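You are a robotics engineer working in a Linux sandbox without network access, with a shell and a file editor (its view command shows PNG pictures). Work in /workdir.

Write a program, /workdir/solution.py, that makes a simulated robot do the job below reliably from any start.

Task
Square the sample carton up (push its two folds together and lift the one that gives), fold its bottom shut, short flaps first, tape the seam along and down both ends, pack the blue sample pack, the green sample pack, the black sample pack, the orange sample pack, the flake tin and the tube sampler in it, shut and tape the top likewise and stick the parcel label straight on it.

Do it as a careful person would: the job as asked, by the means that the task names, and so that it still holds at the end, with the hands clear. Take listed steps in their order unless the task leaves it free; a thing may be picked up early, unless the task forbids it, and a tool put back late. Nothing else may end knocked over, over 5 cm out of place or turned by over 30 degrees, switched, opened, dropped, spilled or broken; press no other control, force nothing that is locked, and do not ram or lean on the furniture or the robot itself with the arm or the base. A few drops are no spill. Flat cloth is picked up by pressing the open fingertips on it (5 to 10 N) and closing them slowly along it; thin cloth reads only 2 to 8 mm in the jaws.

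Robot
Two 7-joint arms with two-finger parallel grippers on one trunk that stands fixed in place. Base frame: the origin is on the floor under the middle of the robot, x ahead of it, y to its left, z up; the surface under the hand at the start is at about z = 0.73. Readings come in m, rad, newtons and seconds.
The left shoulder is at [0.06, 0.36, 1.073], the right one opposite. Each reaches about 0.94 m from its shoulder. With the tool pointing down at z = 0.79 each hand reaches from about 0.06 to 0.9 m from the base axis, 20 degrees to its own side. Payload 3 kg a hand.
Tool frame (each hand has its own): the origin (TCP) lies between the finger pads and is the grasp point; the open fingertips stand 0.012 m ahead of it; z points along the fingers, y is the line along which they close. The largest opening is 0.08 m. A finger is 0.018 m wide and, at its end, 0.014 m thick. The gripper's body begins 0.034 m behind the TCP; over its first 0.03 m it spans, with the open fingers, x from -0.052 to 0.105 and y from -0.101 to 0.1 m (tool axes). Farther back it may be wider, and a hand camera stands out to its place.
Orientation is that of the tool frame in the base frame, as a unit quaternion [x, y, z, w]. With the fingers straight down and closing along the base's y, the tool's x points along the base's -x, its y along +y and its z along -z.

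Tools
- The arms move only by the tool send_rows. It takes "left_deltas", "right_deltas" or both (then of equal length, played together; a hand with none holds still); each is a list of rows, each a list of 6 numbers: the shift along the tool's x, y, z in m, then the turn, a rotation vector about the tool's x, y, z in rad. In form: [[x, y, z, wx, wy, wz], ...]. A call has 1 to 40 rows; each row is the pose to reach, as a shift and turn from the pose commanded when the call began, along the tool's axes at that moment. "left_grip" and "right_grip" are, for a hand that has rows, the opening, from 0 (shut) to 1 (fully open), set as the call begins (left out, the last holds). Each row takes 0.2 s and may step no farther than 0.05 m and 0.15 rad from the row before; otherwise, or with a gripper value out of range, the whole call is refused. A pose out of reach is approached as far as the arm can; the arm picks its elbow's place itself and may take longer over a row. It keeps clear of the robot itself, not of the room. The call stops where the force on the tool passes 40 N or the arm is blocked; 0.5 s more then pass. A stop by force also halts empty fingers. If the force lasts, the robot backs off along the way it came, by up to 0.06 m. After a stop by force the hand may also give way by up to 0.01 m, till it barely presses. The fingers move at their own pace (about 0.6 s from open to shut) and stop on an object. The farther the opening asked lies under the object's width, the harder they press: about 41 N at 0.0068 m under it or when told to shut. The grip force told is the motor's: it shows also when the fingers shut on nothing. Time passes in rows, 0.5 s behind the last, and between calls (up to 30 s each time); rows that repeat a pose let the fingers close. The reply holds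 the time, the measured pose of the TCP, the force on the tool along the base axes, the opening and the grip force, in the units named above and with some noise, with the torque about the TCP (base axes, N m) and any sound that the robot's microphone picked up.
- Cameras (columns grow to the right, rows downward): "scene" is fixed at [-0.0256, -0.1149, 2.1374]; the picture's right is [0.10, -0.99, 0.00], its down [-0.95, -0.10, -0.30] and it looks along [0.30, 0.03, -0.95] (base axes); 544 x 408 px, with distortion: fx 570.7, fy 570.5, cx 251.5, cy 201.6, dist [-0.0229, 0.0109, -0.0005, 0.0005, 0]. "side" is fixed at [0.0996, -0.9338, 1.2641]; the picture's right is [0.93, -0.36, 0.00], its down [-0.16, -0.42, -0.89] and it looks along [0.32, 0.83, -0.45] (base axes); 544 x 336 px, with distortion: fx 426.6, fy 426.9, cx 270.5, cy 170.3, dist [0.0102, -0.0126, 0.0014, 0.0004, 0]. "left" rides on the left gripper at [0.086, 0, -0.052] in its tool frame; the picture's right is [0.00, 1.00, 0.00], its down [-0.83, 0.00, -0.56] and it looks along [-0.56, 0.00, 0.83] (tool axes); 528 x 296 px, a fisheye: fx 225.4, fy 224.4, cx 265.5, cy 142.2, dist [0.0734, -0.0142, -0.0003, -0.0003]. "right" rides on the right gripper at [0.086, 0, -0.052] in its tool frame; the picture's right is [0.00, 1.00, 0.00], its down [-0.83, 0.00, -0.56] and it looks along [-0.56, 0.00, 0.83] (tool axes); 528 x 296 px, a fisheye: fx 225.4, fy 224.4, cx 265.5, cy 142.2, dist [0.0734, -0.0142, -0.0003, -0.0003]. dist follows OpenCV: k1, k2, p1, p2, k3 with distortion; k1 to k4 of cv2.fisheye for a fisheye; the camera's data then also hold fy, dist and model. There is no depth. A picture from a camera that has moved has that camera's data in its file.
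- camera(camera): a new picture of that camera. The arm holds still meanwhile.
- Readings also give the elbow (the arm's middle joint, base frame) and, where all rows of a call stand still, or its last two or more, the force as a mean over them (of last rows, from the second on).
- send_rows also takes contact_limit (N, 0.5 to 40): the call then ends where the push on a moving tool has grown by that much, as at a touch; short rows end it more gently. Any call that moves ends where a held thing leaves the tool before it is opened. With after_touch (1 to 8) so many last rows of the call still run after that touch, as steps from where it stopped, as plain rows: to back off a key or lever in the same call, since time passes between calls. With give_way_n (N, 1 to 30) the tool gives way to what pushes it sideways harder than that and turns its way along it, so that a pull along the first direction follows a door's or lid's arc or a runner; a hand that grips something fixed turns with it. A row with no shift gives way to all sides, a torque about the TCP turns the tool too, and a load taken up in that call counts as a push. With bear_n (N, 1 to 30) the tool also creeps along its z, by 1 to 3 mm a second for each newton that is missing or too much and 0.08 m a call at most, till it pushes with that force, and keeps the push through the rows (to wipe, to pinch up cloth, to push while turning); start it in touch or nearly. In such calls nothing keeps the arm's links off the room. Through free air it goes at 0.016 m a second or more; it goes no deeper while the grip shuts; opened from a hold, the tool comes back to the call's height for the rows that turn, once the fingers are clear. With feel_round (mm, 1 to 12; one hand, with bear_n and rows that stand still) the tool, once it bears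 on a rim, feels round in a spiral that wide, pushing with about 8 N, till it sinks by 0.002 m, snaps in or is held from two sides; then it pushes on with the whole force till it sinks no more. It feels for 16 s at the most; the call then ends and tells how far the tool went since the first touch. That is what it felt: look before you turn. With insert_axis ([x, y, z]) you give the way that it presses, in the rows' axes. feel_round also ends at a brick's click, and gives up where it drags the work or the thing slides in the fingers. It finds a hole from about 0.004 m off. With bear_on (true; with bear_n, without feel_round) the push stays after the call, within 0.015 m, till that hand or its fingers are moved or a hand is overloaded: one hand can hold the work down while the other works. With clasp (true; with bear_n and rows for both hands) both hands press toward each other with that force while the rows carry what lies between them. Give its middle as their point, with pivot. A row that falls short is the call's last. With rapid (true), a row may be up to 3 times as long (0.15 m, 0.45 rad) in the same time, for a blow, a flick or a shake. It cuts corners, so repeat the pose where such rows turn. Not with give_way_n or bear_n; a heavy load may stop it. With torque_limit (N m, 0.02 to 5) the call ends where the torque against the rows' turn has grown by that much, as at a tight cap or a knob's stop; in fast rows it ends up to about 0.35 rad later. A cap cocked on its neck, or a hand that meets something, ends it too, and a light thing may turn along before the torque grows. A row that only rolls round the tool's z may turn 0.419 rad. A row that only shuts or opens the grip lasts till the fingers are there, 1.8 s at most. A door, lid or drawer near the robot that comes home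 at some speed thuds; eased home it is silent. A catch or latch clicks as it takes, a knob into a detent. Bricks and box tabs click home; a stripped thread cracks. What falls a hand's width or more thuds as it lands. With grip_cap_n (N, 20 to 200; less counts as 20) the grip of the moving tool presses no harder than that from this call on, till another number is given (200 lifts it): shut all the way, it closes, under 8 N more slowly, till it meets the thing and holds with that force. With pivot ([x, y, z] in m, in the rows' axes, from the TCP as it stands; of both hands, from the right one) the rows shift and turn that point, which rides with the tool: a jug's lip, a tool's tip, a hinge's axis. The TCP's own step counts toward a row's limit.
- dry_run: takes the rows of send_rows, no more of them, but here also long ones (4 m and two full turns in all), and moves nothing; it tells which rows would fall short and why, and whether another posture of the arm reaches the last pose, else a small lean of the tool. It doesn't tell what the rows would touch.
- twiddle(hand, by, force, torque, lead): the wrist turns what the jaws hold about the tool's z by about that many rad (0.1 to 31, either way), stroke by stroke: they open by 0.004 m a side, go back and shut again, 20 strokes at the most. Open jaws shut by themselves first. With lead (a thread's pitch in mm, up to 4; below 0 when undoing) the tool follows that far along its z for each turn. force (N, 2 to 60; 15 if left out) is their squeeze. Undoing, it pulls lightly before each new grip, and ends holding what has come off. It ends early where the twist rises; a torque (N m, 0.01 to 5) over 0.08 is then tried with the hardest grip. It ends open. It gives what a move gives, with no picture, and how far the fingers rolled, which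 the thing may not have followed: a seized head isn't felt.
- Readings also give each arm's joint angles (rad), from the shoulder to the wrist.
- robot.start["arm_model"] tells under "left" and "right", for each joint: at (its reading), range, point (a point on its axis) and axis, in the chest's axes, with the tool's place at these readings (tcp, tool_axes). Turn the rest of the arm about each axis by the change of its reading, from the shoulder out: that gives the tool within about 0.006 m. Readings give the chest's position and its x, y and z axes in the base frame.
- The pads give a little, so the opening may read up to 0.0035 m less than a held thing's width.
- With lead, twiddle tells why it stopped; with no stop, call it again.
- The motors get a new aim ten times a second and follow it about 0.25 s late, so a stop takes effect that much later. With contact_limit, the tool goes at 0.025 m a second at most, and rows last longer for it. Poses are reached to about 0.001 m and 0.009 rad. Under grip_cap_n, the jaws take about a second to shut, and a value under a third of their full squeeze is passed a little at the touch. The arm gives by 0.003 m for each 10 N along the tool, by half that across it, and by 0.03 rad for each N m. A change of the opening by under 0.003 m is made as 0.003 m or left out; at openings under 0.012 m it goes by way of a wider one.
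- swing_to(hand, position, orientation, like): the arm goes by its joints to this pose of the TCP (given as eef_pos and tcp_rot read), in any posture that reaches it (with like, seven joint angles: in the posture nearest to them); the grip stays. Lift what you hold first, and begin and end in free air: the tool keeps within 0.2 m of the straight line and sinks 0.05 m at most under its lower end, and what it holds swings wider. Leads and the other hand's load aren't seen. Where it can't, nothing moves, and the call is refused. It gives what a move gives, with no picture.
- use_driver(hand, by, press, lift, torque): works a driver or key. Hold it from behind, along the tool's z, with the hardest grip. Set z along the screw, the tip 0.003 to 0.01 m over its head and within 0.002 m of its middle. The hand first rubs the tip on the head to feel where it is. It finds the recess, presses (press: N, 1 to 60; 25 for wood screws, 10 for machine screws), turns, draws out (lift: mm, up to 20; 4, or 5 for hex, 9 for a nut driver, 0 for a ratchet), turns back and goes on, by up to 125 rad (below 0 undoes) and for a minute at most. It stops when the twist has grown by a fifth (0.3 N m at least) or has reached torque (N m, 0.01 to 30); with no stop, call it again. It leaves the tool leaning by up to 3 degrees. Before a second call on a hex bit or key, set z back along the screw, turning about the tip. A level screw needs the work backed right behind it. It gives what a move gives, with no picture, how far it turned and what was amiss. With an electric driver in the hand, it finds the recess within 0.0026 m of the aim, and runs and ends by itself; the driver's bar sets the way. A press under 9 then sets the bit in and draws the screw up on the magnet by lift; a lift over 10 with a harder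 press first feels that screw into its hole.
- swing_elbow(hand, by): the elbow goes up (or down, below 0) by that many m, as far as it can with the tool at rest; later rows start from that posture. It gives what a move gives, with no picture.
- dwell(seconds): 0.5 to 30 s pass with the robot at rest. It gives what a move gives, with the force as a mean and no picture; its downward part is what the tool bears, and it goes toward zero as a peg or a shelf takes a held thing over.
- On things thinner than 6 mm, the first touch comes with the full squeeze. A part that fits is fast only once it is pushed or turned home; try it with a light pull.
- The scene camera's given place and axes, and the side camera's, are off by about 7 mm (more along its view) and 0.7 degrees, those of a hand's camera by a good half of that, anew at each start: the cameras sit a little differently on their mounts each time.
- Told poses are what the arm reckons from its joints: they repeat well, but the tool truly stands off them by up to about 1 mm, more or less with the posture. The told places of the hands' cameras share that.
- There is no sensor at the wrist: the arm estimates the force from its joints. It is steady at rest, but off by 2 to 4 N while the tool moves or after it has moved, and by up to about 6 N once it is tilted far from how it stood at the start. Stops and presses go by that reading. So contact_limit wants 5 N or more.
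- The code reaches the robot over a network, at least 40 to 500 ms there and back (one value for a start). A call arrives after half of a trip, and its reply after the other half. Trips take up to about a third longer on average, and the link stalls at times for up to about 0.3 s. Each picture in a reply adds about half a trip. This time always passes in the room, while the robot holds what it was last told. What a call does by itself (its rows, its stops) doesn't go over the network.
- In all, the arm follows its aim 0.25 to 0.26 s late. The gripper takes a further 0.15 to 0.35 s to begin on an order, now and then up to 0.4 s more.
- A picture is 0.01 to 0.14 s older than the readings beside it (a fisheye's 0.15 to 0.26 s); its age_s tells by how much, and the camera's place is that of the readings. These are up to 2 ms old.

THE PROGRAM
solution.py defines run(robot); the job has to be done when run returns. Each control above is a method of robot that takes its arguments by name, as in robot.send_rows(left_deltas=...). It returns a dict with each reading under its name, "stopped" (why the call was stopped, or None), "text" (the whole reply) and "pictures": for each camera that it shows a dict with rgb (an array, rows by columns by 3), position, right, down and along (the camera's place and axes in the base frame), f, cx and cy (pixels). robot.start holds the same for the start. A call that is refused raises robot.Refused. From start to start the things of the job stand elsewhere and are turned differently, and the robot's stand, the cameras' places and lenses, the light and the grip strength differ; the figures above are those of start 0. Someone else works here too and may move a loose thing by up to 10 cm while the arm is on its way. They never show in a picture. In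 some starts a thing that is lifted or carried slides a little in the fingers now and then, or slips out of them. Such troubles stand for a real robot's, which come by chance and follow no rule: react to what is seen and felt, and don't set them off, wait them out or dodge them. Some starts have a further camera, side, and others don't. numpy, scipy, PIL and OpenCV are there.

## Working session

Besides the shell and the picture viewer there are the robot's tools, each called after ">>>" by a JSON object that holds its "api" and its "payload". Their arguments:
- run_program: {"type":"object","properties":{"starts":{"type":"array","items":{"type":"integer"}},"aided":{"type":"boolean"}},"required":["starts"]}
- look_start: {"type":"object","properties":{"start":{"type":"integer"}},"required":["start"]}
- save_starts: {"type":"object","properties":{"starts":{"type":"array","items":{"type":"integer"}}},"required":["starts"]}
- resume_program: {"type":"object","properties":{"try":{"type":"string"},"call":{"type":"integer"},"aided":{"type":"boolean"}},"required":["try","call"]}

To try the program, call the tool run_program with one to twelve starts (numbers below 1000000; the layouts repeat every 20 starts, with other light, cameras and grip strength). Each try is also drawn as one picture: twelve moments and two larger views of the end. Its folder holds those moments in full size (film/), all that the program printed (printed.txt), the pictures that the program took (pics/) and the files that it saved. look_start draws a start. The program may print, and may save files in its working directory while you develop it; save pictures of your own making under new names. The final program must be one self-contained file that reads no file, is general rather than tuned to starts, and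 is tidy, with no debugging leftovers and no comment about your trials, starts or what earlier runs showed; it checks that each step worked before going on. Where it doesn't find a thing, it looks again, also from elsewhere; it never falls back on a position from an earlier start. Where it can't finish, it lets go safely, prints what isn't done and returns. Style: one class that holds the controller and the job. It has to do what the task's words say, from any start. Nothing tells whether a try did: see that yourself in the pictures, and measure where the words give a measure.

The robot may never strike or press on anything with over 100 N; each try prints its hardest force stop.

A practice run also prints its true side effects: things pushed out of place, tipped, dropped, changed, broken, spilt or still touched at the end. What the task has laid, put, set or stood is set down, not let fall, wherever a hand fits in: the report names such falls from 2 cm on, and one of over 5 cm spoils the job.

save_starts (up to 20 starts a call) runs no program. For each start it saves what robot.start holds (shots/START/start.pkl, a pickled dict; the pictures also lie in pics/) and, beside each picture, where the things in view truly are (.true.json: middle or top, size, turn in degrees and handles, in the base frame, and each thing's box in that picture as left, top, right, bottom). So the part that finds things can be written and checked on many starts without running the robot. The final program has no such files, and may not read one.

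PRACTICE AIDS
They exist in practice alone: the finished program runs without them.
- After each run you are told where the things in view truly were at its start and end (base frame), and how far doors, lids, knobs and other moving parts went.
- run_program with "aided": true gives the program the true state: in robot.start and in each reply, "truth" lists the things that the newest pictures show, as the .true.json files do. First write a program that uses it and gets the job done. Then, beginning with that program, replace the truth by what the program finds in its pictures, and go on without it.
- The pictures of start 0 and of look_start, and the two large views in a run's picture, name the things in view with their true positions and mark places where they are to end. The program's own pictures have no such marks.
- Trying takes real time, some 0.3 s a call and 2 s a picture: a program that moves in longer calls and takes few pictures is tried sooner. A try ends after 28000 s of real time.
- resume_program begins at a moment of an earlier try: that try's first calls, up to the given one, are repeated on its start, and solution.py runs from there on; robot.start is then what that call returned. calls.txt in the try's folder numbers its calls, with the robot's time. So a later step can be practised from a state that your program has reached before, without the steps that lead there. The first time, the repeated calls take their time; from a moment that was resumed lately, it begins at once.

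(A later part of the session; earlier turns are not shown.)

```bash
cd /workdir; cat src/p4b_tape.py src/p4c_pack.py
```

```text
    # ------------------------------------------------------------------ taping

    def see_gun(self):
        """Look at the tape gun from over its handle, and from farther off if it is not there. Gives its place."""
        for _ in range(4):
            known = self.places['gun']
            self.approach({'right': raised('right', gun_grip(known), 0.13, 0.05)}, 0.048)
            place = self.find_gun([self.picture('right')], known, 0.13)
            if place is None:
                place = self.find_gun(self.look({'right': gun_grip(known)[0]}, (180, 150, 210), 0, 0.45), known, 0.35)
            if place is not None:
                self.places['gun'] = place
                self.mark_things()
                if np.linalg.norm(gun_grip(place)[0] - gun_grip(known)[0]) < 0.015:
                    return place
        raise RuntimeError('the tape gun was not found')

    def close_on_gun(self, way):
        self.move({'right': way[:1]}, step=0.015, rest=1)
        if self.move({'right': way[1:]}, step=0.005, contact_limit=8) or abs(self.squeeze('right', 0) - 0.022) > 0.004:
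            raise RuntimeError('the tape gun was not caught')

    def free_gun(self, place):
        """Where the hand does not fit over the gun's handle, draw the gun a little way by the top of the handle."""
        del self.things['gun']
        shift, = self.rank(lambda shift: {'right': gun_taking(place + shift)}, zip(GUN_SHIFTS), 0.4, -2)[0]
        self.mark_things()
        self.places['gun left'] = place + shift
        if not any(shift):
            return place
        way = self.begin(lambda pitch: {'right': [gun_nip(place + part * shift, pitch, height)
                                                  for part, height in ((0, 0.035), (0, 0), (1, 0), (1, 0.05))]},
                         zip((0, 20)), enough=0.3)['right']
        self.close_on_gun(way[:2])
        self.move({'right': way[2:3]}, step=0.005, rest=1)
        self.places['gun'] = place + shift
        self.squeeze('right', 0.048)
        self.move({'right': way[3:]})
        return self.see_gun()

    def take_gun(self):
        """Take the tape gun by its handle and lift it."""
        place = self.see_gun()
        if self.off_gun(self.carton) < -0.03:
            raise RuntimeError('the tape gun lies too near the carton')
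        if np.linalg.norm(place[:2] - self.places.get('gun left', 0 * X)[:2]) > 0.02:
            place = self.free_gun(place)
        self.close_on_gun(gun_taking(place))
        self.places.setdefault('gun home', self.places['gun left'])
        self.held['right'] = 'gun'
        del self.things['gun']
        self.move({'right': raised('right', gun_grip(place), 0.05)}, step=0.01)
        self.move({'right': raised('right', gun_grip(place), 0.1, 0.2, 0.35)}, step=0.03)

    def see_droop(self):
        """In a weak grip the gun's nose sinks. Its handle then comes nearer to the camera and looks wider."""
        view, (place, axes) = self.picture('right'), self.pose('right')
        lines = place + np.array([[[back, aside, 0] for aside in np.arange(-0.05, 0.05, 0.0005)] for back in (0.045, 0.06)]) @ axes.T
        width = 0.0005 * self.sample(self.red(view), self.project(view, lines)).sum(1).min()
        if width < 0.015:
            del self.held['right']
            raise RuntimeError('the tape gun is not in the hand')
        self.note('droop', width, 31 * (1 - 0.027 / width))
        self.seat = carried(SEAT, GRIP, spin(Y, -31 * (1 - 0.027 / width)), 0) if width > 0.03 else SEAT

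    def put_gun_back(self):
        """Lay the tape gun where it was taken from. If it has slipped out of the hand, fetch it first."""
        if 'right' not in self.held:
            self.take_gun()
        way = raised('right', gun_grip(self.places['gun home']), 0.35, 0.2, 0.1, 0.03, 0.005, -0.002)
        self.approach({'right': way[:3]})
        self.move({'right': way[1:4]}, step=0.02, rest=2)
        self.move({'right': way[4:]}, step=0.0016, contact_limit=7)
        self.release('right', 0.048)
        self.shift('right', heading(self.places['gun home'][2]) * -0.005)
        self.shift('right', Z * 0.045)
        self.places['gun'] = self.places['gun left'] = self.places.pop('gun home')
        self.mark_things()

    def lean_on(self, plan, holds):
        """The left hand goes over the carton, to come down in one of the ways that leave room for the gun. Gives the low pose."""
        return self.begin(lambda *hold: {'left': plan(*hold)['left'][:2]}, self.rank(plan, holds), 0.078)['left'][1]

    def hold_shut(self, low, angles):
        """The left fingers follow the long flaps down through these angles: fingers that slid on them would drag the carton."""
        for angle in np.radians(angles):
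            width = WIDTH - 2 * (0.068 * np.sin(angle) - CARD * np.cos(angle))
            self.move({'left': [shifted(low, Z * (0.068 * np.cos(angle) - 0.002))]}, width, 0.015)
        self.bear('left', 22)

    def see_seam(self):
        """Tell from the left hand's picture, as it holds the flaps shut, just where the carton and its seam are."""
        views = [self.picture('left')]
        self.expect(slice(4, 8), 90)
        self.carton = self.fit(views, self.brown, carton_shape, self.carton, (0.01, 0.01, 4) + (1e-6,) * 6, (24, 16, 10, 6, 4, 3, 2))[0]
        rim, along, across = self.carton_axes()
        ends, part = np.array(list(product(np.arange(-0.015, 0.0151, 0.0005), repeat=2))), np.linspace(0, 1, 45)[:, None]
        lines = rim + Z * CARD + along * (part - 0.5) * 0.21 + across * (ends @ np.c_[1 - part, part].T)[..., None]
        light = self.values_at(views, lambda view: view['light'] - cv2.blur(view['light'], (9, 9)), lines)[0].mean(1)
        near, far = ends[light.argmin()]
        self.note('seam', self.carton, near, far, light.min())
        if light.min() < -0.06:
            self.carton[:3] += (*across[:2] * (near + far) / 2, np.degrees((far - near) / 0.21))
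        self.note('seam', self.carton)

    def stand_back(self, away):
        self.move({'left': leaving(self.aim['left'], away)})
        self.park('left')

    def roll(self, points, step=0.006, leg=None, sound='rip'):
        """Take the gun through points of its stroke. A leg of the taping counts as done once its sound is heard."""
        rim, along, _ = self.carton_axes()
        self.sounds = ''
        self.move({'right': stroke(rim, along, points, self.seat)}, step=step, turn=0.04)
        if sound in self.sounds:
            self.untaped.discard(leg)
        return sound in self.sounds

    def feel_roller(self):
        """Touch a flap beside the seam with the roller, to learn how far it stands out of the hand."""
        rim, along, across = self.carton_axes()
        high, low = stroke(rim - across * 0.045, along, [(0.095, 0.034, 80), (0.095, -0.006, 80)], self.seat)
        self.move({'right': [shifted(high, Z * 0.03), high]}, step=0.02, rest=3)
        free = self.force('right')[2]
        if not self.move({'right': [low]}, step=0.002, contact_limit=6):
            raise RuntimeError('the roller did not meet the carton')
        height = self.pose('right')[0][2] - low[0][2] - 0.006 + (self.force('right')[2] - free) * 0.00005
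        self.note('roller', height - CARD - 0.0125)
        self.seat = shifted(self.seat, X * (CARD + 0.0125 - height))
        self.roll([(0.12, 0.04, 85), (0.155, 0.03, 88)], 0.02)

    def feel_far_end(self):
        """Touch the far end with the roller, to learn just where along its seam the carton stands."""
        rim, along, _ = self.carton_axes()
        self.roll(FAR_END[1:2], 0.025)
        self.call('dwell', seconds=0.5)
        if not self.move({'right': stroke(rim, along, [(END - 0.015, *FAR_END[1][1:])], self.seat)}, step=0.002, contact_limit=6):
            raise RuntimeError('the roller did not meet the carton')
        place, axes = self.pose('right')
        beyond = (place + axes @ self.seat[1].T @ (ROLLER - self.seat[0]) - rim) @ along - END - 0.0115
        self.note('far end', beyond)
        self.carton[:2] += along[:2] * beyond

    def tape_seam(self):
        """Run the tape up the far end, along the seam and down the near end while the left hand steadies the carton."""
        self.slide_for(partial(taping_stages, self.carton[RIM]), TOP_HOLDS, self.off_gun, True)
        self.take_gun()
        self.see_carton()
        rim, along, across = self.carton_axes()
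        self.approach({'right': stroke(rim, along, WHOLE_STROKE)})
        self.see_droop()
        low = self.lean_on(partial(far_end_plan, rim, along), FAR_END_HOLDS)
        self.confirm_carton(['left'])
        self.hold_shut(low, range(40, 90, 8))
        self.see_seam()
        self.feel_roller()
        self.feel_far_end()
        self.roll(FAR_END[2:3], 0.004, 'far end')
        self.roll(FAR_END[3:4], 0.006, 'far end')
        if 'far end' in self.untaped:
            raise RuntimeError('the tape did not take at the far end')
        self.roll(FAR_END[4:7], 0.003)
        self.roll(FAR_END[7:])
        self.stand_back(across - along * 0.7)
        self.roll(SEAM, 0.006, 'seam')
        self.hold_shut(self.lean_on(partial(near_end_plan, *self.carton_axes()[:2]), NEAR_END_HOLDS), (60, 88))
        self.roll(NEAR_END[:2], 0.003)
        self.roll(NEAR_END[2:4], 0.003)
        self.roll(NEAR_END[4:5], 0.003)
        self.note('near end', (self.pose('right')[0] + self.pose('right')[1] @ self.seat[1].T @ (ROLLER - self.seat[0]) - self.carton_axes()[0]) @ self.carton_axes()[1] + END + 0.0115)
        self.roll(NEAR_END[5:], 0.006, 'near end')
        for point in CUT:
            if self.roll([point], 0.006, 'cut', 'snap'):
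                break
        self.roll(GUN_AWAY[:1], 0.01)
        self.roll(GUN_AWAY[1:], 0.025)
        self.stand_back(across)
        self.put_gun_back()
        self.see_carton()

    def sees_tape(self):
        """Whether the last views show the tape along the seam: where it does not gleam, it is less blue than the card."""
        rim, along, across = self.carton_axes()
        grid = rim + Z * CARD + along * np.linspace(-0.1, 0.1, 21)[:, None, None] + across * vec(-0.05, -0.01, 0.01, 0.05)[:, None]
        tints = [self.sample(view['hue'][..., 1], self.project(view, grid)) @ (0.5, -0.5, -0.5, 0.5) for view in self.views]
        self.note('tape', np.max(tints, 0).round(2))
        return np.percentile(np.max(tints, 0), 70) > 0.15

    def is_taped(self):
        return not self.untaped and self.sees_tape()

    # ------------------------------------------------------------------ turning over

    def turn_over(self):
        """Slide the carton round till its long walls face the hands, clasp it between them and roll it over."""
        self.slide_for(turning_stages, TOP_HOLDS, lambda place: 31 - abs(place[2]))
        foot, _, across = axes_at(self.carton, 0)
        plan, clasp = turn_over_plan(foot, across * np.sign(across[1])), dict(bear_n=10, clasp=True)
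        self.approach(plan, 0.056)
        self.confirm_carton(HANDS)
        self.move(portion(plan, 1, 3), step=0.02)
        self.move(portion(plan, 3, 4), step=0.004, rest=10, **clasp)
        self.carry(portion(plan, 3, 5), step=0.006, **clasp)
        self.carry(portion(plan, 4, -3), step=0.015, turn=0.08, **clasp)
        self.move(portion(plan, -3, -2), step=0.005, rest=1, **clasp)
        self.move(portion(plan, -2, -1), step=0.01)
        self.move(portion(plan, -1))
        self.see_carton()
        if not self.sees_tape():
            self.carton[4:] = 0, 0, 0, 0, LOW_RIM
            self.untaped = set(LEGS)

    # ------------------------------------------------------------------ packing

    def see_goods(self, items, around, distance=0.33):
        """Look down on a place and find goods there."""
        views = self.look({'left': vec(*around[:2], TABLE)}, (110, 145, 180), -30, distance)
        for item in items:
            self.goods[item[0]] = self.find_goods(views, item, around, 0.75 * distance)

    def grip_gently(self, hand, width, press):
        """The goods crush in a full grip, or when the jaws meet them at speed: close on them in small steps."""
        for spare in (0.0064, 0.0032, 0):
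            self.squeeze(hand, width - press + spare)
        return self.reading[hand + '_grip_force'] > 1.5

    def take_goods(self, index):
        """Look at one of the goods from over it, take it and lift it."""
        def grip(hand, turn, *heights):
            x, y, yaw, level = self.goods[name]
            return {hand: raised(hand, gripping(vec(x, y, level + size[2] - BITE), heading(yaw + turn)), *heights)}

        name, size, *_, press = item = GOODS[index]
        if not self.goods:
            self.see_goods(GOODS[::-1], self.places['board'])
        for attempt in range(7):
            known = self.goods[name]
            if known is None:
                self.see_goods([item], self.places['board'] - Y * 0.07 * attempt, 0.33 + 0.02 * attempt)
                continue
            turns = sorted((0, 180), key=lambda turn: abs(wrap(known[2] + turn - 135)))
            hand, turn = self.rank(lambda *variant: grip(*variant, 0.13, 0, 0.22), product(HANDS, turns), 0.3)[0]
            self.approach(grip(hand, turn, 0.13, 0, 0.22), 0.08)
            place = self.goods[name] = self.find_goods([self.picture(hand)], item, known, 0.12)
            if place is None:
                continue
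            place[2] = known[2] + wrap(place[2] - known[2], 180)
            if np.linalg.norm(place[:2] - known[:2]) > 0.025 or abs(place[2] - known[2]) > 15:
                continue
            way = grip(hand, turn, 0.032, 0, 0.022, 0.1, 0.22)[hand]
            self.move({hand: way[:1]}, size[1] + 0.018, 0.03, rest=1)
            if not self.move({hand: way[1:2]}, step=0.005, contact_limit=8) and self.grip_gently(hand, size[1], press):
                self.held[hand], self.goods[name] = name, None
                self.move({hand: way[2:3]}, step=0.008)
                self.move({hand: way[3:]}, step=0.03)
                return
            self.squeeze(hand, size[1] + 0.018)
            self.move({hand: way[2:4]})
        raise RuntimeError(f'the {name} could not be taken')

    def over_stack(self, index):
        """Bring a hand over a stack and make sure of the carton's place. Gives that hand and its way down."""
        def build(hand, side):
            return {hand: packing_way(self.carton, index, side)}

        sides = sorted((1, -1), key=lambda side: -side * heading(self.carton[2])[0])
        hand, side = self.rank(build, product(self.held or HANDS, sides), 0.3)[0]
        self.approach(build(hand, side))
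        self.carton = self.former = self.confirm_carton([hand])
        return hand, build(hand, side)[hand]

    def pack(self, index):
        """Put one of the goods on its stack, at a place where the flaps do not hang over the other goods."""
        if not self.held:
            self.slide_for(packing_stages, OPEN_HOLDS, self.off_goods)
            self.take_goods(index)
        hand, way = self.over_stack(index)
        self.move({hand: way[1:2]}, step=0.03, rest=1)
        self.move({hand: way[2:]}, step=0.005, contact_limit=7)
        self.note('short', self.pose(hand)[0] - way[-1][0])
        self.release(hand, GOODS[index][1][1] + 0.013)
        self.move({hand: way[2::-1]}, step=0.025)

    def is_packed(self, index):
        """Look into the carton for one of the goods."""
        if self.held:
            return False
        self.over_stack(index)
        return self.find_goods(self.views, GOODS[index], self.carton, 0.075, TABLE + 2 * CARD + PACK[2] * (index // 2)) is not None

    # ------------------------------------------------------------------ labelling

    def choose_roll(self):
        """How far the hand that pinches the label is rolled, for its wrist to stay within reach."""
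        self.wrist_roll, = self.rank(partial(label_pinch, self.places['label']), zip(LABEL_ROLLS), 0.4)[0]
        return self.wrist_roll

    def take_label(self):
        """Look at the label on its feeder, pinch its free end and peel it off."""
        for attempt in range(3):
            around = vec(*self.places['label'][:2], TABLE + FEEDER)
            place = self.find_label(self.look({'right': around}, (270, 225, 180), -25, 0.22 + 0.08 * attempt), around, 0.12)
            if place is not None:
                break
        else:
            raise RuntimeError('the label was not found')
        self.places['label'] = place
        plan = label_pinch(place, self.choose_roll())
        self.approach(plan, 0.04)
        self.move(portion(plan, 1, 2), step=0.02, rest=1)
        self.move(portion(plan, 2, 3), step=0.008, rest=1)
        self.move(portion(plan, 3, 4), step=0.005, rest=1)
        self.squeeze('right', 0)
        self.move(portion(plan, 4), step=0.008)
        if self.find_label([self.picture('right')], place, 0.03) is not None:
            raise RuntimeError('the label was not caught')
        self.held['right'] = 'label'

    def lay_label(self):
        """Set the label's hanging end on the carton's top beside the seam, and lay the rest down after it."""
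        if not self.held:
            self.slide_for(partial(label_stages, self.choose_roll()), TOP_HOLDS)
            self.take_label()
        self.see_carton()
        plan = self.begin(partial(label_arc, self.carton, self.wrist_roll), LAYS)
        self.confirm_carton(['right'])
        self.move(portion(plan, 1, 2), step=0.02, rest=5)
        self.move(portion(plan, 2, 3), step=0.005, rest=2)
        self.move(portion(plan, 3, -1), step=0.008)
        self.move(portion(plan, -1), step=0.002, contact_limit=6)
        self.release('right', 0.014)
        self.shift('right', self.aim['right'][1][:, 2] * -0.07, step=0.006)
        self.see_carton()

    def label_on_carton(self):
        """Place and turn of the label in the last views of the carton, or None."""
        return self.find_label(self.views, self.carton, 0.09, LOW_RIM + CARD, self.carton[2])

    def press_label(self):
        """Press the label down from end to end with the fingertips."""
        def build(hand, turn):
            ways = [pressing(vec(x, y, TABLE + LOW_RIM + CARD) + heading(yaw) * ahead, heading(yaw + turn), 0, 1) for ahead in (0.04, 0, -0.04)]
            return {hand: [ways[0][0]] + [way[1] for way in ways]}

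        x, y, yaw = self.label_on_carton()
        (hand, way), = self.begin(build, product(HANDS[::-1], (180, 0)), 0.035).items()
        for pose in way[1:]:
            self.move({hand: [shifted(pose, Z * 0.03), pose]}, step=0.02)
            self.bear(hand, 8)
            self.shift(hand, Z * 0.035, step=0.01)
        self.see_carton()

    def is_labelled(self):
        place = self.label_on_carton()
        return place is not None and abs(wrap(place[2] - self.carton[2], 180)) < 6
```

```bash
cd /workdir; cat src/p6_run.py dev/harness.py; cat dev/sim.py
```

```text
    # ------------------------------------------------------------------ the job

    def steps(self):
        """Each step of the job: its name, how it is done, and how to tell that it worked."""
        def flaps_between(flaps, low, high):
            return lambda: low < self.carton[flaps].min() and self.carton[flaps].max() < high

        return [
            ('finding the things', self.survey, lambda: self.carton is not None),
            ('squaring the carton up', self.square_up, lambda: self.carton[CORNER] > 75),
            ('standing it up', self.stand_up, lambda: len(self.carton) > RIM),
            ('spreading the long bottom flaps', self.spread_long_flaps, flaps_between(LONG, -135, -25)),
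            ('folding the short bottom flaps', self.fold_short_flaps, flaps_between(SHORT, 45, 135)),
            ('folding the long bottom flaps', self.fold_long_flaps, flaps_between(LONG, 25, 135)),
            ('taping the bottom', self.tape_seam, self.is_taped),
            ('turning the carton over', self.turn_over, lambda: self.carton[RIM] < WALL + FLAP / 2),
            ('spreading the long top flaps', self.spread_long_flaps, flaps_between(LONG, -135, -25)),
            ('spreading the short top flaps', self.spread_short_flaps, flaps_between(SHORT, -135, -25)),
            *((f'packing the {name}', partial(self.pack, index), partial(self.is_packed, index)) for index, (name, *_) in enumerate(GOODS)),
            ('shutting the top', self.fold_top, flaps_between(LONG, 25, 135)),
            ('taping the top', self.tape_seam, self.is_taped),
            ('laying the label on', self.lay_label, lambda: self.label_on_carton() is not None),
            ('pressing the label down straight', self.press_label, self.is_labelled),
            ('putting the tape gun back', self.back_off, lambda: 'gun home' not in self.places)]

    def back_off(self):
        """Bring the hands clear, one after the other lest they lift the carton, and put the gun back. An idle hand opens."""
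        self.aim = {hand: self.pose(hand) for hand in HANDS}
        for hand, pose in list(self.aim.items()):
            away = unit((pose[0] - self.aim[OTHER[hand]][0]) * (1, 1, 0)) * 0.008 - pose[1][:, 2] * 0.015
            with suppress(*self.troubles):
                self.move({hand: raised(hand, shifted(pose, away), 0, 0.06)}, None if hand in self.held else min(self.opening(hand) + 0.015, 0.08), 0.01)
        for action in [self.put_gun_back] * ('gun home' in self.places) + [partial(self.park, hand) for hand in HANDS]:
            with suppress(*self.troubles):
                action()

    def attempt(self, name, step, worked):
        """Do a step till it has worked. After a trouble, back off and look at the carton anew."""
        for _ in range(4):
            try:
                step()
            except self.troubles as trouble:
                print(f'Trouble in {name}: {trouble}')
                self.note('TROUBLE', name, trouble)
                self.back_off()
                if self.carton is not None:
                    with suppress(*self.troubles):
                        self.see_carton()
            with suppress(*self.troubles):
                if worked():
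                    return True
        return False

    def run(self):
        steps = self.steps()
        while steps and self.attempt(*steps[0]):
            del steps[0]
        self.back_off()
        print('Not done: ' + ', '.join(name for name, *_ in steps) if steps else 'The parcel is packed, taped and labelled.')


import base64, os, sys, pickle, time, traceback
np.set_printoptions(precision=4, suppress=True, linewidth=220)


class Dev(Packer):
    count = 0
    tries = 2

    def attempt(self, name, step, worked):
        def checked():
            ok = worked()
            if not ok:
                self.note('NOT WORKED', name); Dev.misses = getattr(Dev, 'misses', 0) + 1
                if Dev.misses > MAXFAIL: raise SystemExit('too many misses')
            return ok
        return Packer.attempt(self, name, step, checked)

    def back_off(self):
        Dev.fails = getattr(Dev, 'fails', 0) + 1
        if Dev.fails > MAXFAIL: raise SystemExit('too many troubles')
        Packer.back_off(self)

    split = 0

    def move(self, plan, grip=None, step=0.045, turn=0.14, rest=0, **options):
        if not self.split or options or step > 0.0085:
            return Packer.move(self, plan, grip, step, turn, rest, **options)
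        rows = filled({hand: [self.aim[hand], *way] + [way[-1]] * rest for hand, way in plan.items()}, step, turn)
        for first in range(0, len(rows[next(iter(plan))]), self.split):
            Packer.move(self, portion(rows, first, first + self.split), grip, step * 1.01, turn * 1.01)

    def note(self, *items):
        with open('log.txt', 'a') as f:
            print(*[round(float(i), 3) if isinstance(i, (float, np.floating)) else i for i in items], file=f)

    def call(self, control, **a):
        before = {h: (self.joints(h), self.aim[h]) for h in HANDS}
        try:
            reply = Packer.call(self, control, **a)
        except self.robot.Refused as e:
            self.note('   REFUSED', control, e)
            raise
        self.count += 1
        if control == 'send_rows' and not reply['stopped']:
            for h in HANDS:
                if len(a.get(h + '_deltas', [])) > 3: pickle.dump((h, *before[h], a[h + '_deltas'], self.joints(h)), open('ik.pkl', 'ab'))
        f, names = sys._getframe(1), []
        while f and f.f_code.co_name not in ('run', 'attempt') and len(names) < 3:
            if f.f_code.co_name not in ('move', 'shift', '<listcomp>'): names.append(f.f_code.co_name)
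            f = f.f_back
        odd = [l for l in reply.get('text', '').split('\n') if l and not l.startswith(('t:', 'left_', 'right_', 'chest', 'taken', 'right joints', 'left joints', 'truth', 'stops so far'))]
        hands = [h for h in HANDS if h + '_deltas' in a or a.get('hand') == h or abs(self.force(h)).max() > 8]
        self.note('#%d %.0fs %s %s' % (self.count, self.reading['t'], '<'.join(names), a.get('camera', '')),
                  *['%s p%s F%s o%.4f' % (h[0], self.pose(h)[0].round(4), self.force(h).round(1), self.opening(h)) + (' g%.0f M%s' % (self.reading[h + '_grip_force'], (vec(*self.reading[h + '_moment']) @ self.pose(h)[1]).round(2)) if self.held.get(h) == 'gun' else '') for h in hands], ' / '.join(odd)[:260])
        if control == 'camera':
            self.shots = getattr(self, 'shots', []) + [dict(n=self.count, name=a['camera'], pic=reply['pictures'][a['camera']], opening={h: self.opening(h) for h in HANDS},
                                                            truth=reply.get('truth'), mount=dict(self.mount), hue=dict(self.table_hue))]
            pickle.dump(self.shots[-1], open('shot%03d.pkl' % self.count, 'wb')); self.shots = []
        T = {t['name']: t for t in reply.get('truth') or []}
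        old = getattr(self, 'ang', None); old = old if isinstance(old, dict) else {}
        ang = {''.join(w[0].upper() if w in ('bottom', 'top') else w[0] for w in n.split()[2:4]): round(t['now']) for n, t in sorted(T.items()) if 'now' in t and 'carton' in n}
        if 'sample carton' in T: ang['c'] = '%s,%s,%s' % (T['sample carton']['centre'], T['sample carton']['yaw'], T['sample carton']['tilt'])
        if 'sample carton inside' in T: ang['in'] = T['sample carton inside']['top']
        for n, t in T.items():
            if 'gun' in n and self.held.get('right') == 'gun' and control == 'camera': ang['gun'] = '%s,%s,%s,inhand%s' % (t['centre'], t['yaw'], t['tilt'], ((vec(*t['handles'][0]) - self.pose('right')[0]) @ self.pose('right')[1]).round(4))
        for t in reply.get('truth') or []:
            if t['name'] in ('sample pack', 'flake tin', 'tube sampler') and self.goods and (names[:1] == ['squeeze'] or names[:1] == ['bear']):
                rim, al, ac = self.carton_axes(); d = vec(*t['centre']) - rim
                if np.hypot(*d[:2]) < 0.14: ang['%s%d%+d' % (t['name'][-4:], round((d[2] + 0.086) / 0.023), np.sign(d @ al))] = '%.3f,%.3f,%.3f,y%.0f,t%d' % (d @ al, d @ ac, t['centre'][2], wrap(t['yaw'] - self.carton[2], 180), t['tilt'])
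            if t['name'] == 'parcel label' and t['centre'][1] > -0.45: ang['label'] = '%s,%s,%s' % (t['centre'], t['yaw'], t['tilt'])
        new = {k: v for k, v in ang.items() if old.get(k) != v and k != 'bw'}
        if new: self.note('      T', *['%s=%s' % (k, str(v).replace(' ', '')) for k, v in new.items()])
        self.ang = {**old, **ang}
        return reply


def run(robot):
    job = Dev(robot) if STATE is None else Dev.__new__(Dev)
    if STATE is not None:
        job.__dict__.update(pickle.loads(base64.b64decode(STATE)))
        job.robot = robot
        d = job.__dict__
        if 'standing' in d:
            d['carton'] = d['former'] = np.r_[d.pop('standing'), d['rim_height']]; d.pop('radii', None)
        if abs(robot.start['t'] - job.reading['t']) > 3:
            job.reading.update(robot.start); job.aim = {h: job.pose(h) for h in HANDS}
        job.troubles = (RuntimeError, robot.Refused)
        for k, v in dict(goods={}, held={}, untaped=set(LEGS), sounds='', views=None, alarmed=False).items(): d.setdefault(k, v)
    def save():
        state = {k: v for k, v in job.__dict__.items() if k not in ('robot', 'troubles', 'views')}
        state['reading'] = {k: v for k, v in job.reading.items() if k not in ('pictures', 'truth')}
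        pickle.dump(state, open('state%03d.pkl' % job.count, 'wb'))

    todo = []
    for name in STEPS:
        if name[0].isdigit():
            a, _, b = name.rstrip('()').partition('-'); todo += list(range(int(a), int(b or a) + 1))
        else: todo.append(name)
    for name in todo:
        t0 = time.process_time(); ok = True
        title = '%d %s' % (name, job.steps()[name][0]) if isinstance(name, int) else name[:40].replace('\n', ' ')
        job.note('==== ' + title)
        try:
            if isinstance(name, int): ok = job.attempt(*job.steps()[name])
            else: exec(name if name.startswith('job') else 'job.' + name, dict(globals(), job=job))
        except BaseException:
            e = sys.exc_info(); print('CRASH', repr(e[1]), [(f.name, f.lineno) for f in traceback.extract_tb(e[2])][1:]); job.note('FAILED', repr(e[1])); ok = False
        save()
        job.note('==== end', title, ok, 'call', job.count, 'cpu', time.process_time() - t0)
        if not ok: print('FAILED', title, 'call', job.count); break
    else: print('done: call', job.count, 't=%.0f' % job.reading['t'])
# offline kinematic stand-in: python3 dev/sim.py [-v] [-s a-b] layout...   (layouts >= 100 are random)
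import sys,pickle,os,time
os.environ['OMP_NUM_THREADS']=os.environ['OPENBLAS_NUM_THREADS']='1'
exec(compile(''.join(open('/workdir/src/'+f).read() for f in sorted(os.listdir('/workdir/src')) if f.endswith('.py')),'src','exec'))
np.set_printoptions(precision=3,suppress=True,linewidth=220)
NAMES=['g0','g1','g2']+['h%d'%i for i in range(len(HAND_BALLS)-3)]+['a%d'%i for i in range(len(ARM_BALLS))]+['upper','elbow']
L=pickle.load(open('/workdir/dev/L.pkl','rb'))
def layout(k):
    if k<100: return L[k%20]['carton'].copy(),{n:v.copy() for n,v in L[k%20]['places'].items()}
    r=np.random.default_rng(k); u=r.uniform
    x,y=u(0.38,0.65),u(-0.05,0.12); b=vec(x+u(-0.01,0.01),y+u(0.245,0.265),u(-4,4))
    grip=vec(max(x+u(-0.09,0.02),0.305),y+u(-0.39,-0.355),0); gy=u(-10,10); disc=grip+spin(Z,gy)@(DISC-(0.044,0,0))
    c=vec(x+u(-0.02,0.04),y,-90+u(-13,15),2)
    if k%10==4: c=vec(x+0.08,y-0.12,-180+u(-5,5),2)
    return c,dict(board=b,gun=vec(*disc[:2],gy),label=vec(x+u(0,0.05),min(y+u(-0.535,-0.505),grip[1]-0.13),u(-7,5)),leaflet=vec(b[0]+u(0.21,0.245),y+u(-0.05,0.11),u(-10,12)))
class Refused(Exception): pass
class Bot:
    Refused=Refused
    def __init__(s,k): s.start=pickle.load(open(f'/workdir/shots/{k%20}/start.pkl','rb'))
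class Sim(Packer):
    verbose=False
    def setup(s,k):
        s.true_carton,s.true=layout(k); s.q={h:s.joints(h) for h in HANDS}; s.cmd={h:s.pose(h) for h in HANDS}; s.worst={}; s.events=[]; s.secs=0
        b=s.true['board']; R=spin(Z,wrap(b[2],180))
        s.true_goods={n[0]:np.r_[(vec(*b[:2],0)+R@(dx,dy,0))[:2],yaw+wrap(b[2],180),TABLE+BOARD[2]] for n,(dx,dy,yaw) in zip(GOODS,((-0.131,-0.052,90),(-0.043,-0.052,90),(0.045,-0.052,90),(0.133,-0.052,90),(-0.08,0.07,0),(0.07,0.07,0)))}
    def where(s):
        f,n=sys._getframe(1),[]
        while f and f.f_code.co_name not in('attempt','main'):
            if f.f_code.co_name not in('move','shift','<listcomp>','call','check','where','note','rank','<lambda>','<dictcomp>','set'): n.append(f.f_code.co_name)
            f=f.f_back
        return '<'.join(n[:3])
    def note(s,*it):
        if it[0]=='rank' and s.where().split('<')[0]!='best' and it[2][0]<0.25: s.events.append('rank %.2f %s'%(it[2][0],s.where()))
        if it[0]=='places': s.events.append('%s %s %.2f'%('place' if it[3]>0.35 else 'LOW place',it[2],it[3])) if it[3]<0.63 else 0
        if it[0]=='TROUBLE': s.events.append('TROUBLE %s'%it[2])
        if s.verbose: print('    ',*it)
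    def check(s):
        b={h:s.balls(h,s.q[h][None])[0] for h in HANDS}
        g=np.linalg.norm(b['left'][:,None]-b['right'][None],axis=2)-s.radii('right')-s.radii('left')[:,None]; i,j=np.unravel_index(g.argmin(),g.shape)
        found=[('arms',g.min(),NAMES[i]+'-'+NAMES[j])]
        for h in HANDS:
            lo,hi=s.arms[h]['range'].T; sl=np.minimum(s.q[h]-lo,hi-s.q[h]); sl[[0,1,2,4,5,6]]=1; found.append(('joint',sl.min()/10,h[0]+str(sl.argmin()+1)))
            things=s.things
            for n,bl in things.items():
                s.things={n:bl}; g=s.clearance(b[h])-s.radii(h); s.things=things
                if n=='table' or (n=='gun' and h=='right' and 'gun' in s.where()): g=g[6:]*0+1 if n=='gun' else np.r_[1,1,1,g[3:]]
                found.append(('thing',g.min(),h[0]+NAMES[g.argmin()]+'-'+n))
        for kind,v,t in found:
            if v<s.worst.get(kind,(9,))[0]: s.worst[kind]=(v,t,s.where())
    def set(s,h,q):
        s.q[h]=q; at,R,_,_=s.forward(h,q[None])
        s.reading.update({h+'_joint angles':q,h+'_eef_pos':at[0],h+'_tcp_rot':Rotation.from_matrix(R[0]).as_quat()})
    def ik(s,h,p,a,q):
        lo,hi=s.arms[h]['range'].T
        for _ in range(25):
            at,R,pts,lines=s.forward(h,q[None]); e=np.r_[p-at[0],0.3*rotvec(a@R[0].T)]
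            if np.linalg.norm(e)<2e-4: break
            J=np.c_[np.cross(lines[0],at[0]-pts[0]),0.3*lines[0]].T
            for _ in range(2):
                d=J.T@np.linalg.solve(J@J.T+1e-4*np.eye(6),e); J[:,(q+d<lo)|(q+d>hi)]*=1e-3
            q=np.clip(q+d*min(1,0.3/abs(d).max()),lo,hi)
        return q,np.linalg.norm(e)
    def call(s,control,**a):
        text,stopped='',None
        if control in('send_rows','dry_run'):
            hands=[h for h in HANDS if h+'_deltas' in a]; base=dict(s.cmd); q=dict(s.q)
            for i in range(len(a[hands[0]+'_deltas'])):
                for h in hands:
                    d=np.array(a[h+'_deltas'][i]); goal=(base[h][0]+base[h][1]@d[:3],base[h][1]@Rotation.from_rotvec(d[3:]).as_matrix())
                    q[h],e=s.ik(h,*goal,q[h])
                    if control=='send_rows': s.set(h,q[h]); s.cmd[h]=goal
                    if e>0.003:
                        text='out of reach, fall short'
                        if control=='send_rows': s.cmd[h]=s.pose(h); s.events.append('short %s %.3f %s'%(h,e,s.where()))
                if control=='send_rows':
                    s.secs+=0.2
                    if i%2==0 or i==len(a[hands[0]+'_deltas'])-1: s.check()
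                if text: break
            if control=='dry_run': return dict(text=text)
            for h in hands:
                if h+'_grip' in a:
                    w=a[h+'_grip']*0.08; s.reading[h+'_opening']=w or (0.022 if 'gun' in s.where() else 0.003); s.reading[h+'_grip_force']=5
            if 'contact_limit' in a and 'feel_roller' in s.where():
                stopped='the force on the tool changed'; h='right'; s.set(h,s.ik(h,s.cmd[h][0]+Z*0.022,s.cmd[h][1],s.q[h])[0]); s.cmd[h]=s.pose(h)
            if 'contact_limit' in a and 'feel_far_end' in s.where():
                stopped='the force on the tool changed'; h='right'; s.set(h,s.ik(h,s.cmd[h][0]+s.carton_axes()[1]*0.0265,s.cmd[h][1],s.q[h])[0]); s.cmd[h]=s.pose(h)
            s.sounds+='rip snap'
        elif control=='swing_to':
            h=a['hand']; s.set(h,s.ik(h,vec(*a['position']),Rotation.from_quat(a['orientation']).as_matrix(),vec(*a['like']))[0]); s.cmd[h]=s.pose(h); s.check(); s.events.append(('HELD ' if h in s.held else '')+'swing '+h[0]); s.secs+=3
        elif control=='swing_elbow':
            h=a['hand']; p,R=s.pose(h); s.set(h,s.solve(h,p[None],R[None],s.q[h][None],True)[0][0]); s.check()
        if s.verbose: print('  ',control,s.where(),*[s.pose(h)[0] for h in HANDS],text)
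        return dict(text=text,stopped=stopped)
    slides=0
    def work(s,works,*a,**k):
        if k.get('goal') is not None: s.slides+=1; s.events.append('place-slide')
        Packer.work(s,works,*a,**k)
    def picture(s,hand): return dict(name=hand)
    def find_flat_carton(s,*a): return s.true_carton
    def fit(s,views,measure,shape,start,*a,**k): return start.copy(),1
    def seek(s,views,measure,shape,start,*a,**k): return start.copy()
    def find_board(s,*a): return s.true['board']
    def find_leaflet(s,*a): return s.true['leaflet']
    def find_gun(s,*a): return s.places.get('gun',s.true['gun']).copy()
    def find_label(s,views,around,reach,height=FEEDER,yaw=0):
        return s.carton[:3].copy() if height!=FEEDER else None if reach<0.05 else s.true['label']
    def find_goods(s,views,item,*a): return s.true_goods[item[0]].copy()
    def values_at(s,views,measure,points): return np.zeros(points.shape[:-1]),None
    def sees_tape(s): return 'turn_over' not in s.where()
    def back_off(s):
        if 'attempt' in sys._getframe(1).f_code.co_name and sys._getframe(1).f_locals['step']!=s.back_off: raise SystemExit
        Packer.back_off(s)
    def see_droop(s): pass
def main(k,first,last):
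    s=Sim(Bot(k)); s.setup(k); out=[]; t0=time.process_time()
    for i,step in enumerate(s.steps()):
        if i>last: break
        s.worst,s.events=({},[]); s.verbose=VERBOSE and i>=first
        try: ok=s.attempt(*step)
        except SystemExit: ok=False
        bad=['%s %.0f %s %s'%(kind,v*1000,t,w) for kind,(v,t,w) in s.worst.items() if v<LIMIT[kind]]
        ev=[e for e in dict.fromkeys(s.events) if SHOW or not e.startswith(('swing','place'))]
        if i>=first and (bad or ev): out.append('  %d: %s'%(i,'; '.join(ev+bad)))
        if i>=first-1: pickle.dump({a:b for a,b in s.__dict__.items() if a not in('robot','troubles')},open('/tmp/sim_%d_%d.pkl'%(k,i),'wb'))
        if not ok: break
    return '## %d %s cpu %.0f slides %d\n'%(k,'ok' if ok else 'FAILED %d'%i,time.process_time()-t0,s.slides)+''.join(o+'\n' for o in out)
def state(k,i):
    s=Sim(Bot(k)); s.__dict__.update(pickle.load(open('/tmp/sim_%d_%d.pkl'%(k,i),'rb'))); return s
def detail(f,plan,laden=False):
    tr={}
    for h,way in plan.items():
        room,post,t=f.rate(h,[way],SEEDS,laden); room=room.min(0); q=post[0]; o=[]; tr[h]=t[:,0]; lo,hi=f.arms[h]['range'].T
        for (p,a) in way:
            q,sl=f.solve(h,p[None],a[None],q,False); sl=np.where(sl,f.freedom(h,q),-2); b=f.balls(h,q)[0]; g=f.clearance(b)-f.radii(h,laden)
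            o.append('%.2fq%d/%s:%.0f'%(sl[0],np.minimum(q[0]-lo,hi-q[0]).argmin()+1,NAMES[g.argmin()],g.min()*1000))
        print('  ',h,round(room[0],2),' '.join(o))
    if len(tr)==2:
        o=[]
        for l,r in zip(tr['left'],tr['right']):
            g=np.linalg.norm(l[:,None]-r[None],axis=2)-f.radii('right',laden)-f.radii('left')[:,None]; a,b=np.unravel_index(g.argmin(),g.shape); o.append('%s-%s:%.0f'%(NAMES[a],NAMES[b],g.min()*1000))
        print('   ',*o)
LIMIT=dict(arms=0.002,thing=-0.002,joint=0.002); VERBOSE=SHOW=False
if __name__=='__main__' and sys.argv[0].endswith('sim.py'):
    a=sys.argv[1:]; first,last=0,99
    VERBOSE='-v' in a; SHOW='-p' in a; a=[x for x in a if x not in('-v','-p')]
    if a[0]=='-s': first,last=map(int,a[1].split('-')); a=a[2:]
    ks=[k for x in a for k in range(int(x.split('-')[0]),int(x.split('-')[-1])+1)]
    from multiprocessing import Pool
    with Pool(2) as p:
        for r in p.imap(partial(main,first=first,last=last),ks): print(r,end='',flush=True)
```

```bash
cd /workdir; ls runs | tail -14; cat dev/lv.sh dev/sum.sh; for r in 080_57 080_49 080_50 080_58 080_68 080_43; do echo == $r; grep -n "square_up" runs/$r/log.txt | grep -B2 -A1 "bear<" | head -4 | cut -c1-230; done
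```

```text
079_start48
079_start62
080_start40
080_start41
080_start42
080_start43
080_start44
080_start45
080_start49
080_start50
080_start53
080_start57
080_start58
080_start68
#!/bin/bash
# lv.sh RUN [from-pattern] [n lines] [cut]
grep -v "picture<\|elbow" /workdir/runs/$1/log.txt | sed -e "s/ o0\.0[0-9]*//g" -e 's/  */ /g' -e 's/\[ /[/g' -e 's/ \]/]/g' | awk -v p="${2:-====}" 'f||$0~p{f=1;print}' | head -${3:-60} | cut -c1-${4:-220}
#!/bin/bash
n=${1:-$(ls /workdir/runs | tail -1 | cut -d_ -f1)}
for d in /workdir/runs/${n}_*; do echo "## $(basename $d) $(grep '^==== end' $d/log.txt | tail -1 | cut -c9-70) $(stat -c %y $d/log.txt | cut -c12-16)"; grep "TROUBLE\|NOT WORKED\|FAILED\|REFUSED" $d/log.txt | grep -v "^FAILED SystemExit" | sed 's/ (the readings.*//; s/; the commanded.*//' | cut -c1-150; done
== 080_57
== 080_49
== 080_50
== 080_58
== 080_68
== 080_43grep: runs/080_57/log.txt: No such file or directory
grep: runs/080_49/log.txt: No such file or directory
grep: runs/080_50/log.txt: No such file or directory
grep: runs/080_58/log.txt: No such file or directory
grep: runs/080_68/log.txt: No such file or directory
grep: runs/080_43/log.txt: No such file or directory
```

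```bash
cd /workdir; for r in 57 49 50 58 68 43 40 41 42 44 45 53; do echo == $r; grep "^#" runs/080_start$r/log.txt | grep -B2 -A1 -m1 "bear<square_up" | sed 's/  */ /g' | cut -c1-200; done
```

```text
== 57
#27 45s square_up l p[0.5549 0.17 0.7565] F[-3.1 6. -0.5] o0.0640 r p[ 0.6499 -0.1077 0.9002] F[ 1.3 -7. 0.9] o0.0000 
#28 50s square_up l p[0.5547 0.1704 0.756 ] F[-3.6 8.3 -0.9] o0.0640 r p[ 0.6502 -0.1085 0.8586] F[ 1.2 -5.7 5.1] o0.0000 
#29 53s bear<square_up l p[0.554 0.1709 0.756 ] F[-3.3 8.7 -1.3] o0.0640 r p[ 0.6506 -0.1077 0.8585] F[-2.8 -8. 24.1] o0.0000 
#30 55s square_up l p[0.5505 0.1794 0.7857] F[-4.4 5. -3.7] o0.0640 r p[ 0.6505 -0.1048 0.8494] F[-4.6 -3.2 21.1] o0.0000 
== 49
#16 28s square_up l p[0.63 0.1724 0.7575] F[0.3 7.8 2.1] o0.0641 r p[ 0.6262 -0.1231 0.9001] F[ 0.9 -7.6 3.9] o0.0000 
#17 33s square_up l p[0.6299 0.1724 0.757 ] F[0.2 8.1 0.4] o0.0641 r p[ 0.6277 -0.1225 0.8614] F[-2.1 -8.2 14.6] o0.0000 
#18 34s bear<square_up r p[ 0.628 -0.1228 0.8598] F[-0.3 -2.5 3.6] o0.0000 stopped in row 3 (right hand): the force on the tool passed its limit at 40 N (the readings are from after the stop); the com
#19 37s back_off<back_off l p[0.6297 0.1813 0.8322] F[ 1.1 -0.8 0.6] o0.0790 
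== 50
#27 43s square_up l p[0.5082 0.2141 0.7572] F[1.4 7.5 1.4] o0.0640 r p[ 0.4625 -0.0769 0.8997] F[-1.3 -7.2 4.7] o0.0000 
#28 48s square_up l p[0.508 0.2144 0.7565] F[ 2.2 11.4 -1.2] o0.0640 r p[ 0.4634 -0.0764 0.8609] F[-3.1 -9.6 15.3] o0.0000 
#29 49s bear<square_up r p[ 0.4631 -0.0775 0.8589] F[-1.2 -3.8 2. ] o0.0099 stopped in row 3 (right hand): the force on the tool passed its limit at 40 N (the readings are from after the stop); the co
#30 51s back_off<back_off l p[0.5095 0.2224 0.8313] F[-0.9 -1.7 -1.7] o0.0790 
== 58
#27 45s square_up l p[0.5673 0.2223 0.7564] F[1. 8.6 0.1] o0.0640 r p[ 0.5679 -0.0724 0.9006] F[ 0.6 -7.5 4. ] o0.0000 
#28 51s square_up l p[0.5672 0.2223 0.7559] F[ 2.7 9.2 -2.1] o0.0640 r p[ 0.568 -0.0724 0.8603] F[-3.7 -6.8 12.2] o0.0000 
#29 54s bear<square_up l p[0.5672 0.2228 0.756 ] F[ 3.1 12. -1.6] o0.0640 r p[ 0.5687 -0.0713 0.8582] F[-5.4 -8.2 25.2] o0.0000 
#30 56s square_up l p[0.5665 0.2304 0.7869] F[ 0.6 1.4 -3.2] o0.0640 r p[ 0.5684 -0.0692 0.858 ] F[-3.3 -2.9 23.3] o0.0000 
== 68
#27 48s square_up l p[0.454 0.119 0.7554] F[ 0.3 6. -3.4] o0.0641 r p[ 0.4704 -0.173 0.8987] F[-0.4 -5.6 0.7] o0.0000 
#28 53s square_up l p[0.454 0.1205 0.7555] F[ 0.8 8.9 -1.9] o0.0641 r p[ 0.4708 -0.1738 0.8585] F[-3.7 -9.2 11.6] o0.0000 
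#29 56s bear<square_up l p[0.4539 0.1206 0.7558] F[ 0.8 9.3 -1.8] o0.0641 r p[ 0.4712 -0.1734 0.8584] F[-6.3 -9.8 24.4] o0.0000 
#30 58s square_up l p[0.4532 0.1297 0.7849] F[ 1. 5.1 -3.7] o0.0641 r p[ 0.4718 -0.1695 0.8498] F[-4.6 -1.6 21.2] o0.0000 
== 43
#27 49s square_up l p[0.526 0.1563 0.7557] F[ 0.7 4. -1.9] o0.0640 r p[ 0.4793 -0.1321 0.8985] F[ 1.4 -7.7 -2.8] o0.0000 
#28 54s square_up l p[0.5268 0.1587 0.7561] F[ 1.6 8.8 -1.9] o0.0640 r p[ 0.4802 -0.1322 0.8589] F[ 0. -11.9 11.3] o0.0000 
#29 57s bear<square_up l p[0.5268 0.1591 0.7563] F[ 1.8 9.3 -1.7] o0.0640 r p[ 0.4803 -0.1315 0.8585] F[ -3.7 -12.9 23.7] o0.0000 
#30 59s square_up l p[0.5277 0.1674 0.7852] F[ 1.3 3.1 -3.8] o0.0640 r p[ 0.4812 -0.1283 0.8496] F[-3.2 -4.7 21.4] o0.0000 
== 40
#27 46s square_up l p[0.468 0.1137 0.7555] F[ 1.8 7.7 -1. ] o0.0639 r p[ 0.4636 -0.1766 0.8985] F[-0.1 -6.2 0.5] o0.0000 
#28 51s square_up l p[0.4686 0.1163 0.7562] F[ 1.1 12.1 -0.8] o0.0639 r p[ 0.4644 -0.1785 0.8568] F[ -0.9 -10.7 7.8] o0.0000 
#29 54s bear<square_up l p[0.4685 0.1171 0.7562] F[ 0.7 14.4 -1.9] o0.0639 r p[ 0.4655 -0.178 0.8484] F[ -1.1 -14.6 23.5] o0.0000 
#30 56s square_up l p[0.4677 0.1246 0.7856] F[-0.5 3.2 -4. ] o0.0639 r p[ 0.4661 -0.1752 0.8483] F[-1.4 -5.9 25.7] o0.0000 
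== 41
#27 46s square_up l p[0.4248 0.1269 0.7566] F[-0.7 5.7 -2. ] o0.0640 r p[ 0.4087 -0.165 0.8979] F[ 1.2 -6.3 -1.3] o0.0000 
#28 51s square_up l p[0.425 0.1284 0.7565] F[ 0.2 9.3 -1.1] o0.0640 r p[ 0.4089 -0.1656 0.8584] F[ -2.9 -11. 12.8] o0.0000 
#29 54s bear<square_up l p[0.425 0.1286 0.7568] F[ 0.2 9.9 -0.9] o0.0640 r p[ 0.4091 -0.165 0.858 ] F[ -4.3 -11.6 23.7] o0.0000 
#30 56s square_up l p[0.4255 0.1374 0.7869] F[-1. 3. -2.5] o0.0640 r p[ 0.411 -0.1623 0.8492] F[-6.4 -2.4 22.7] o0.0000 
== 42
#47 107s square_up l p[0.35 0.1244 0.7579] F[ 0.3 7.5 -0.4] o0.0640 r p[ 0.3494 -0.1693 0.8998] F[-0.4 -6.4 3.7] o0.0000 
#48 113s square_up l p[0.3498 0.1249 0.758 ] F[ 1.8 9.5 -1.4] o0.0640 r p[ 0.349 -0.1692 0.8586] F[-5.6 -9.4 14.2] o0.0000 
#49 116s bear<square_up l p[0.3497 0.1249 0.7584] F[ 1.5 10.2 -1.4] o0.0640 r p[ 0.3494 -0.1685 0.8585] F[ -5.3 -10.7 25.3] o0.0000 
#50 118s square_up l p[0.3493 0.1342 0.7875] F[ 0.2 3.7 -1.6] o0.0640 r p[ 0.3507 -0.1656 0.8497] F[-4.1 -1.1 21.9] o0.0000 
== 44
#38 97s square_up l p[0.6138 0.0361 0.7579] F[5. 4.2 1.5] o0.0640 r p[ 0.3744 -0.1355 0.8988] F[-5.6 -4.4 0.2] o0.0000 
#39 103s square_up l p[0.6145 0.0372 0.7574] F[ 9. 5.7 -0.7] o0.0640 r p[ 0.3753 -0.1345 0.8616] F[-8.5 -5.3 15.3] o0.0000 
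#40 106s bear<square_up l p[0.6152 0.038 0.7573] F[ 9.5 7.2 -1.6] o0.0640 r p[ 0.3759 -0.1337 0.8585] F[-9.6 -5.6 26.8] o0.0000 
#41 108s square_up l p[0.6201 0.0408 0.7863] F[ 2.1 0.8 -1.5] o0.0640 r p[ 0.3773 -0.1332 0.8583] F[-4. -2.4 22.9] o0.0000 
== 45
#60 122s square_up l p[0.4722 0.0755 0.7573] F[0.6 9.5 2.6] o0.0640 r p[ 0.4148 -0.2125 0.9 ] F[-0.8 -6.3 3.5] o0.0000 
#61 128s square_up l p[0.4719 0.0754 0.7565] F[1.1 9.1 1. ] o0.0640 r p[ 0.4143 -0.2131 0.8586] F[-2.3 -9.2 12.2] o0.0000 
#62 131s bear<square_up l p[0.4716 0.0757 0.7567] F[ 1.6 10.3 -0.4] o0.0640 r p[ 0.4147 -0.2127 0.8584] F[-5.1 -9.3 24.8] o0.0000 
#63 132s square_up l p[0.4726 0.0845 0.7858] F[ 0.7 4. -3.6] o0.0640 r p[ 0.4167 -0.2098 0.849 ] F[-3.3 -1.9 23.6] o0.0000 
== 53
#27 44s square_up l p[0.4981 0.2415 0.7573] F[-0.1 7.2 -2.2] o0.0640 r p[ 0.4799 -0.0491 0.8978] F[ 0.7 -6.1 0.1] o0.0000 
#28 50s square_up l p[0.4981 0.2426 0.757 ] F[-0.2 10.1 -1.2] o0.0640 r p[ 0.4811 -0.0508 0.8569] F[ -1.2 -10.1 8.8] o0.0000 
#29 52s bear<square_up l p[0.4983 0.2436 0.7568] F[ 0.2 13.1 -3.1] o0.0640 r p[ 0.4824 -0.0502 0.8483] F[ -4.6 -15.8 23.5] o0.0000 
#30 54s square_up l p[0.4984 0.252 0.7859] F[-2. 4.6 -5.8] o0.0640 r p[ 0.4828 -0.0467 0.8483] F[-1.5 -6.3 23.3] o0.0000 
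```

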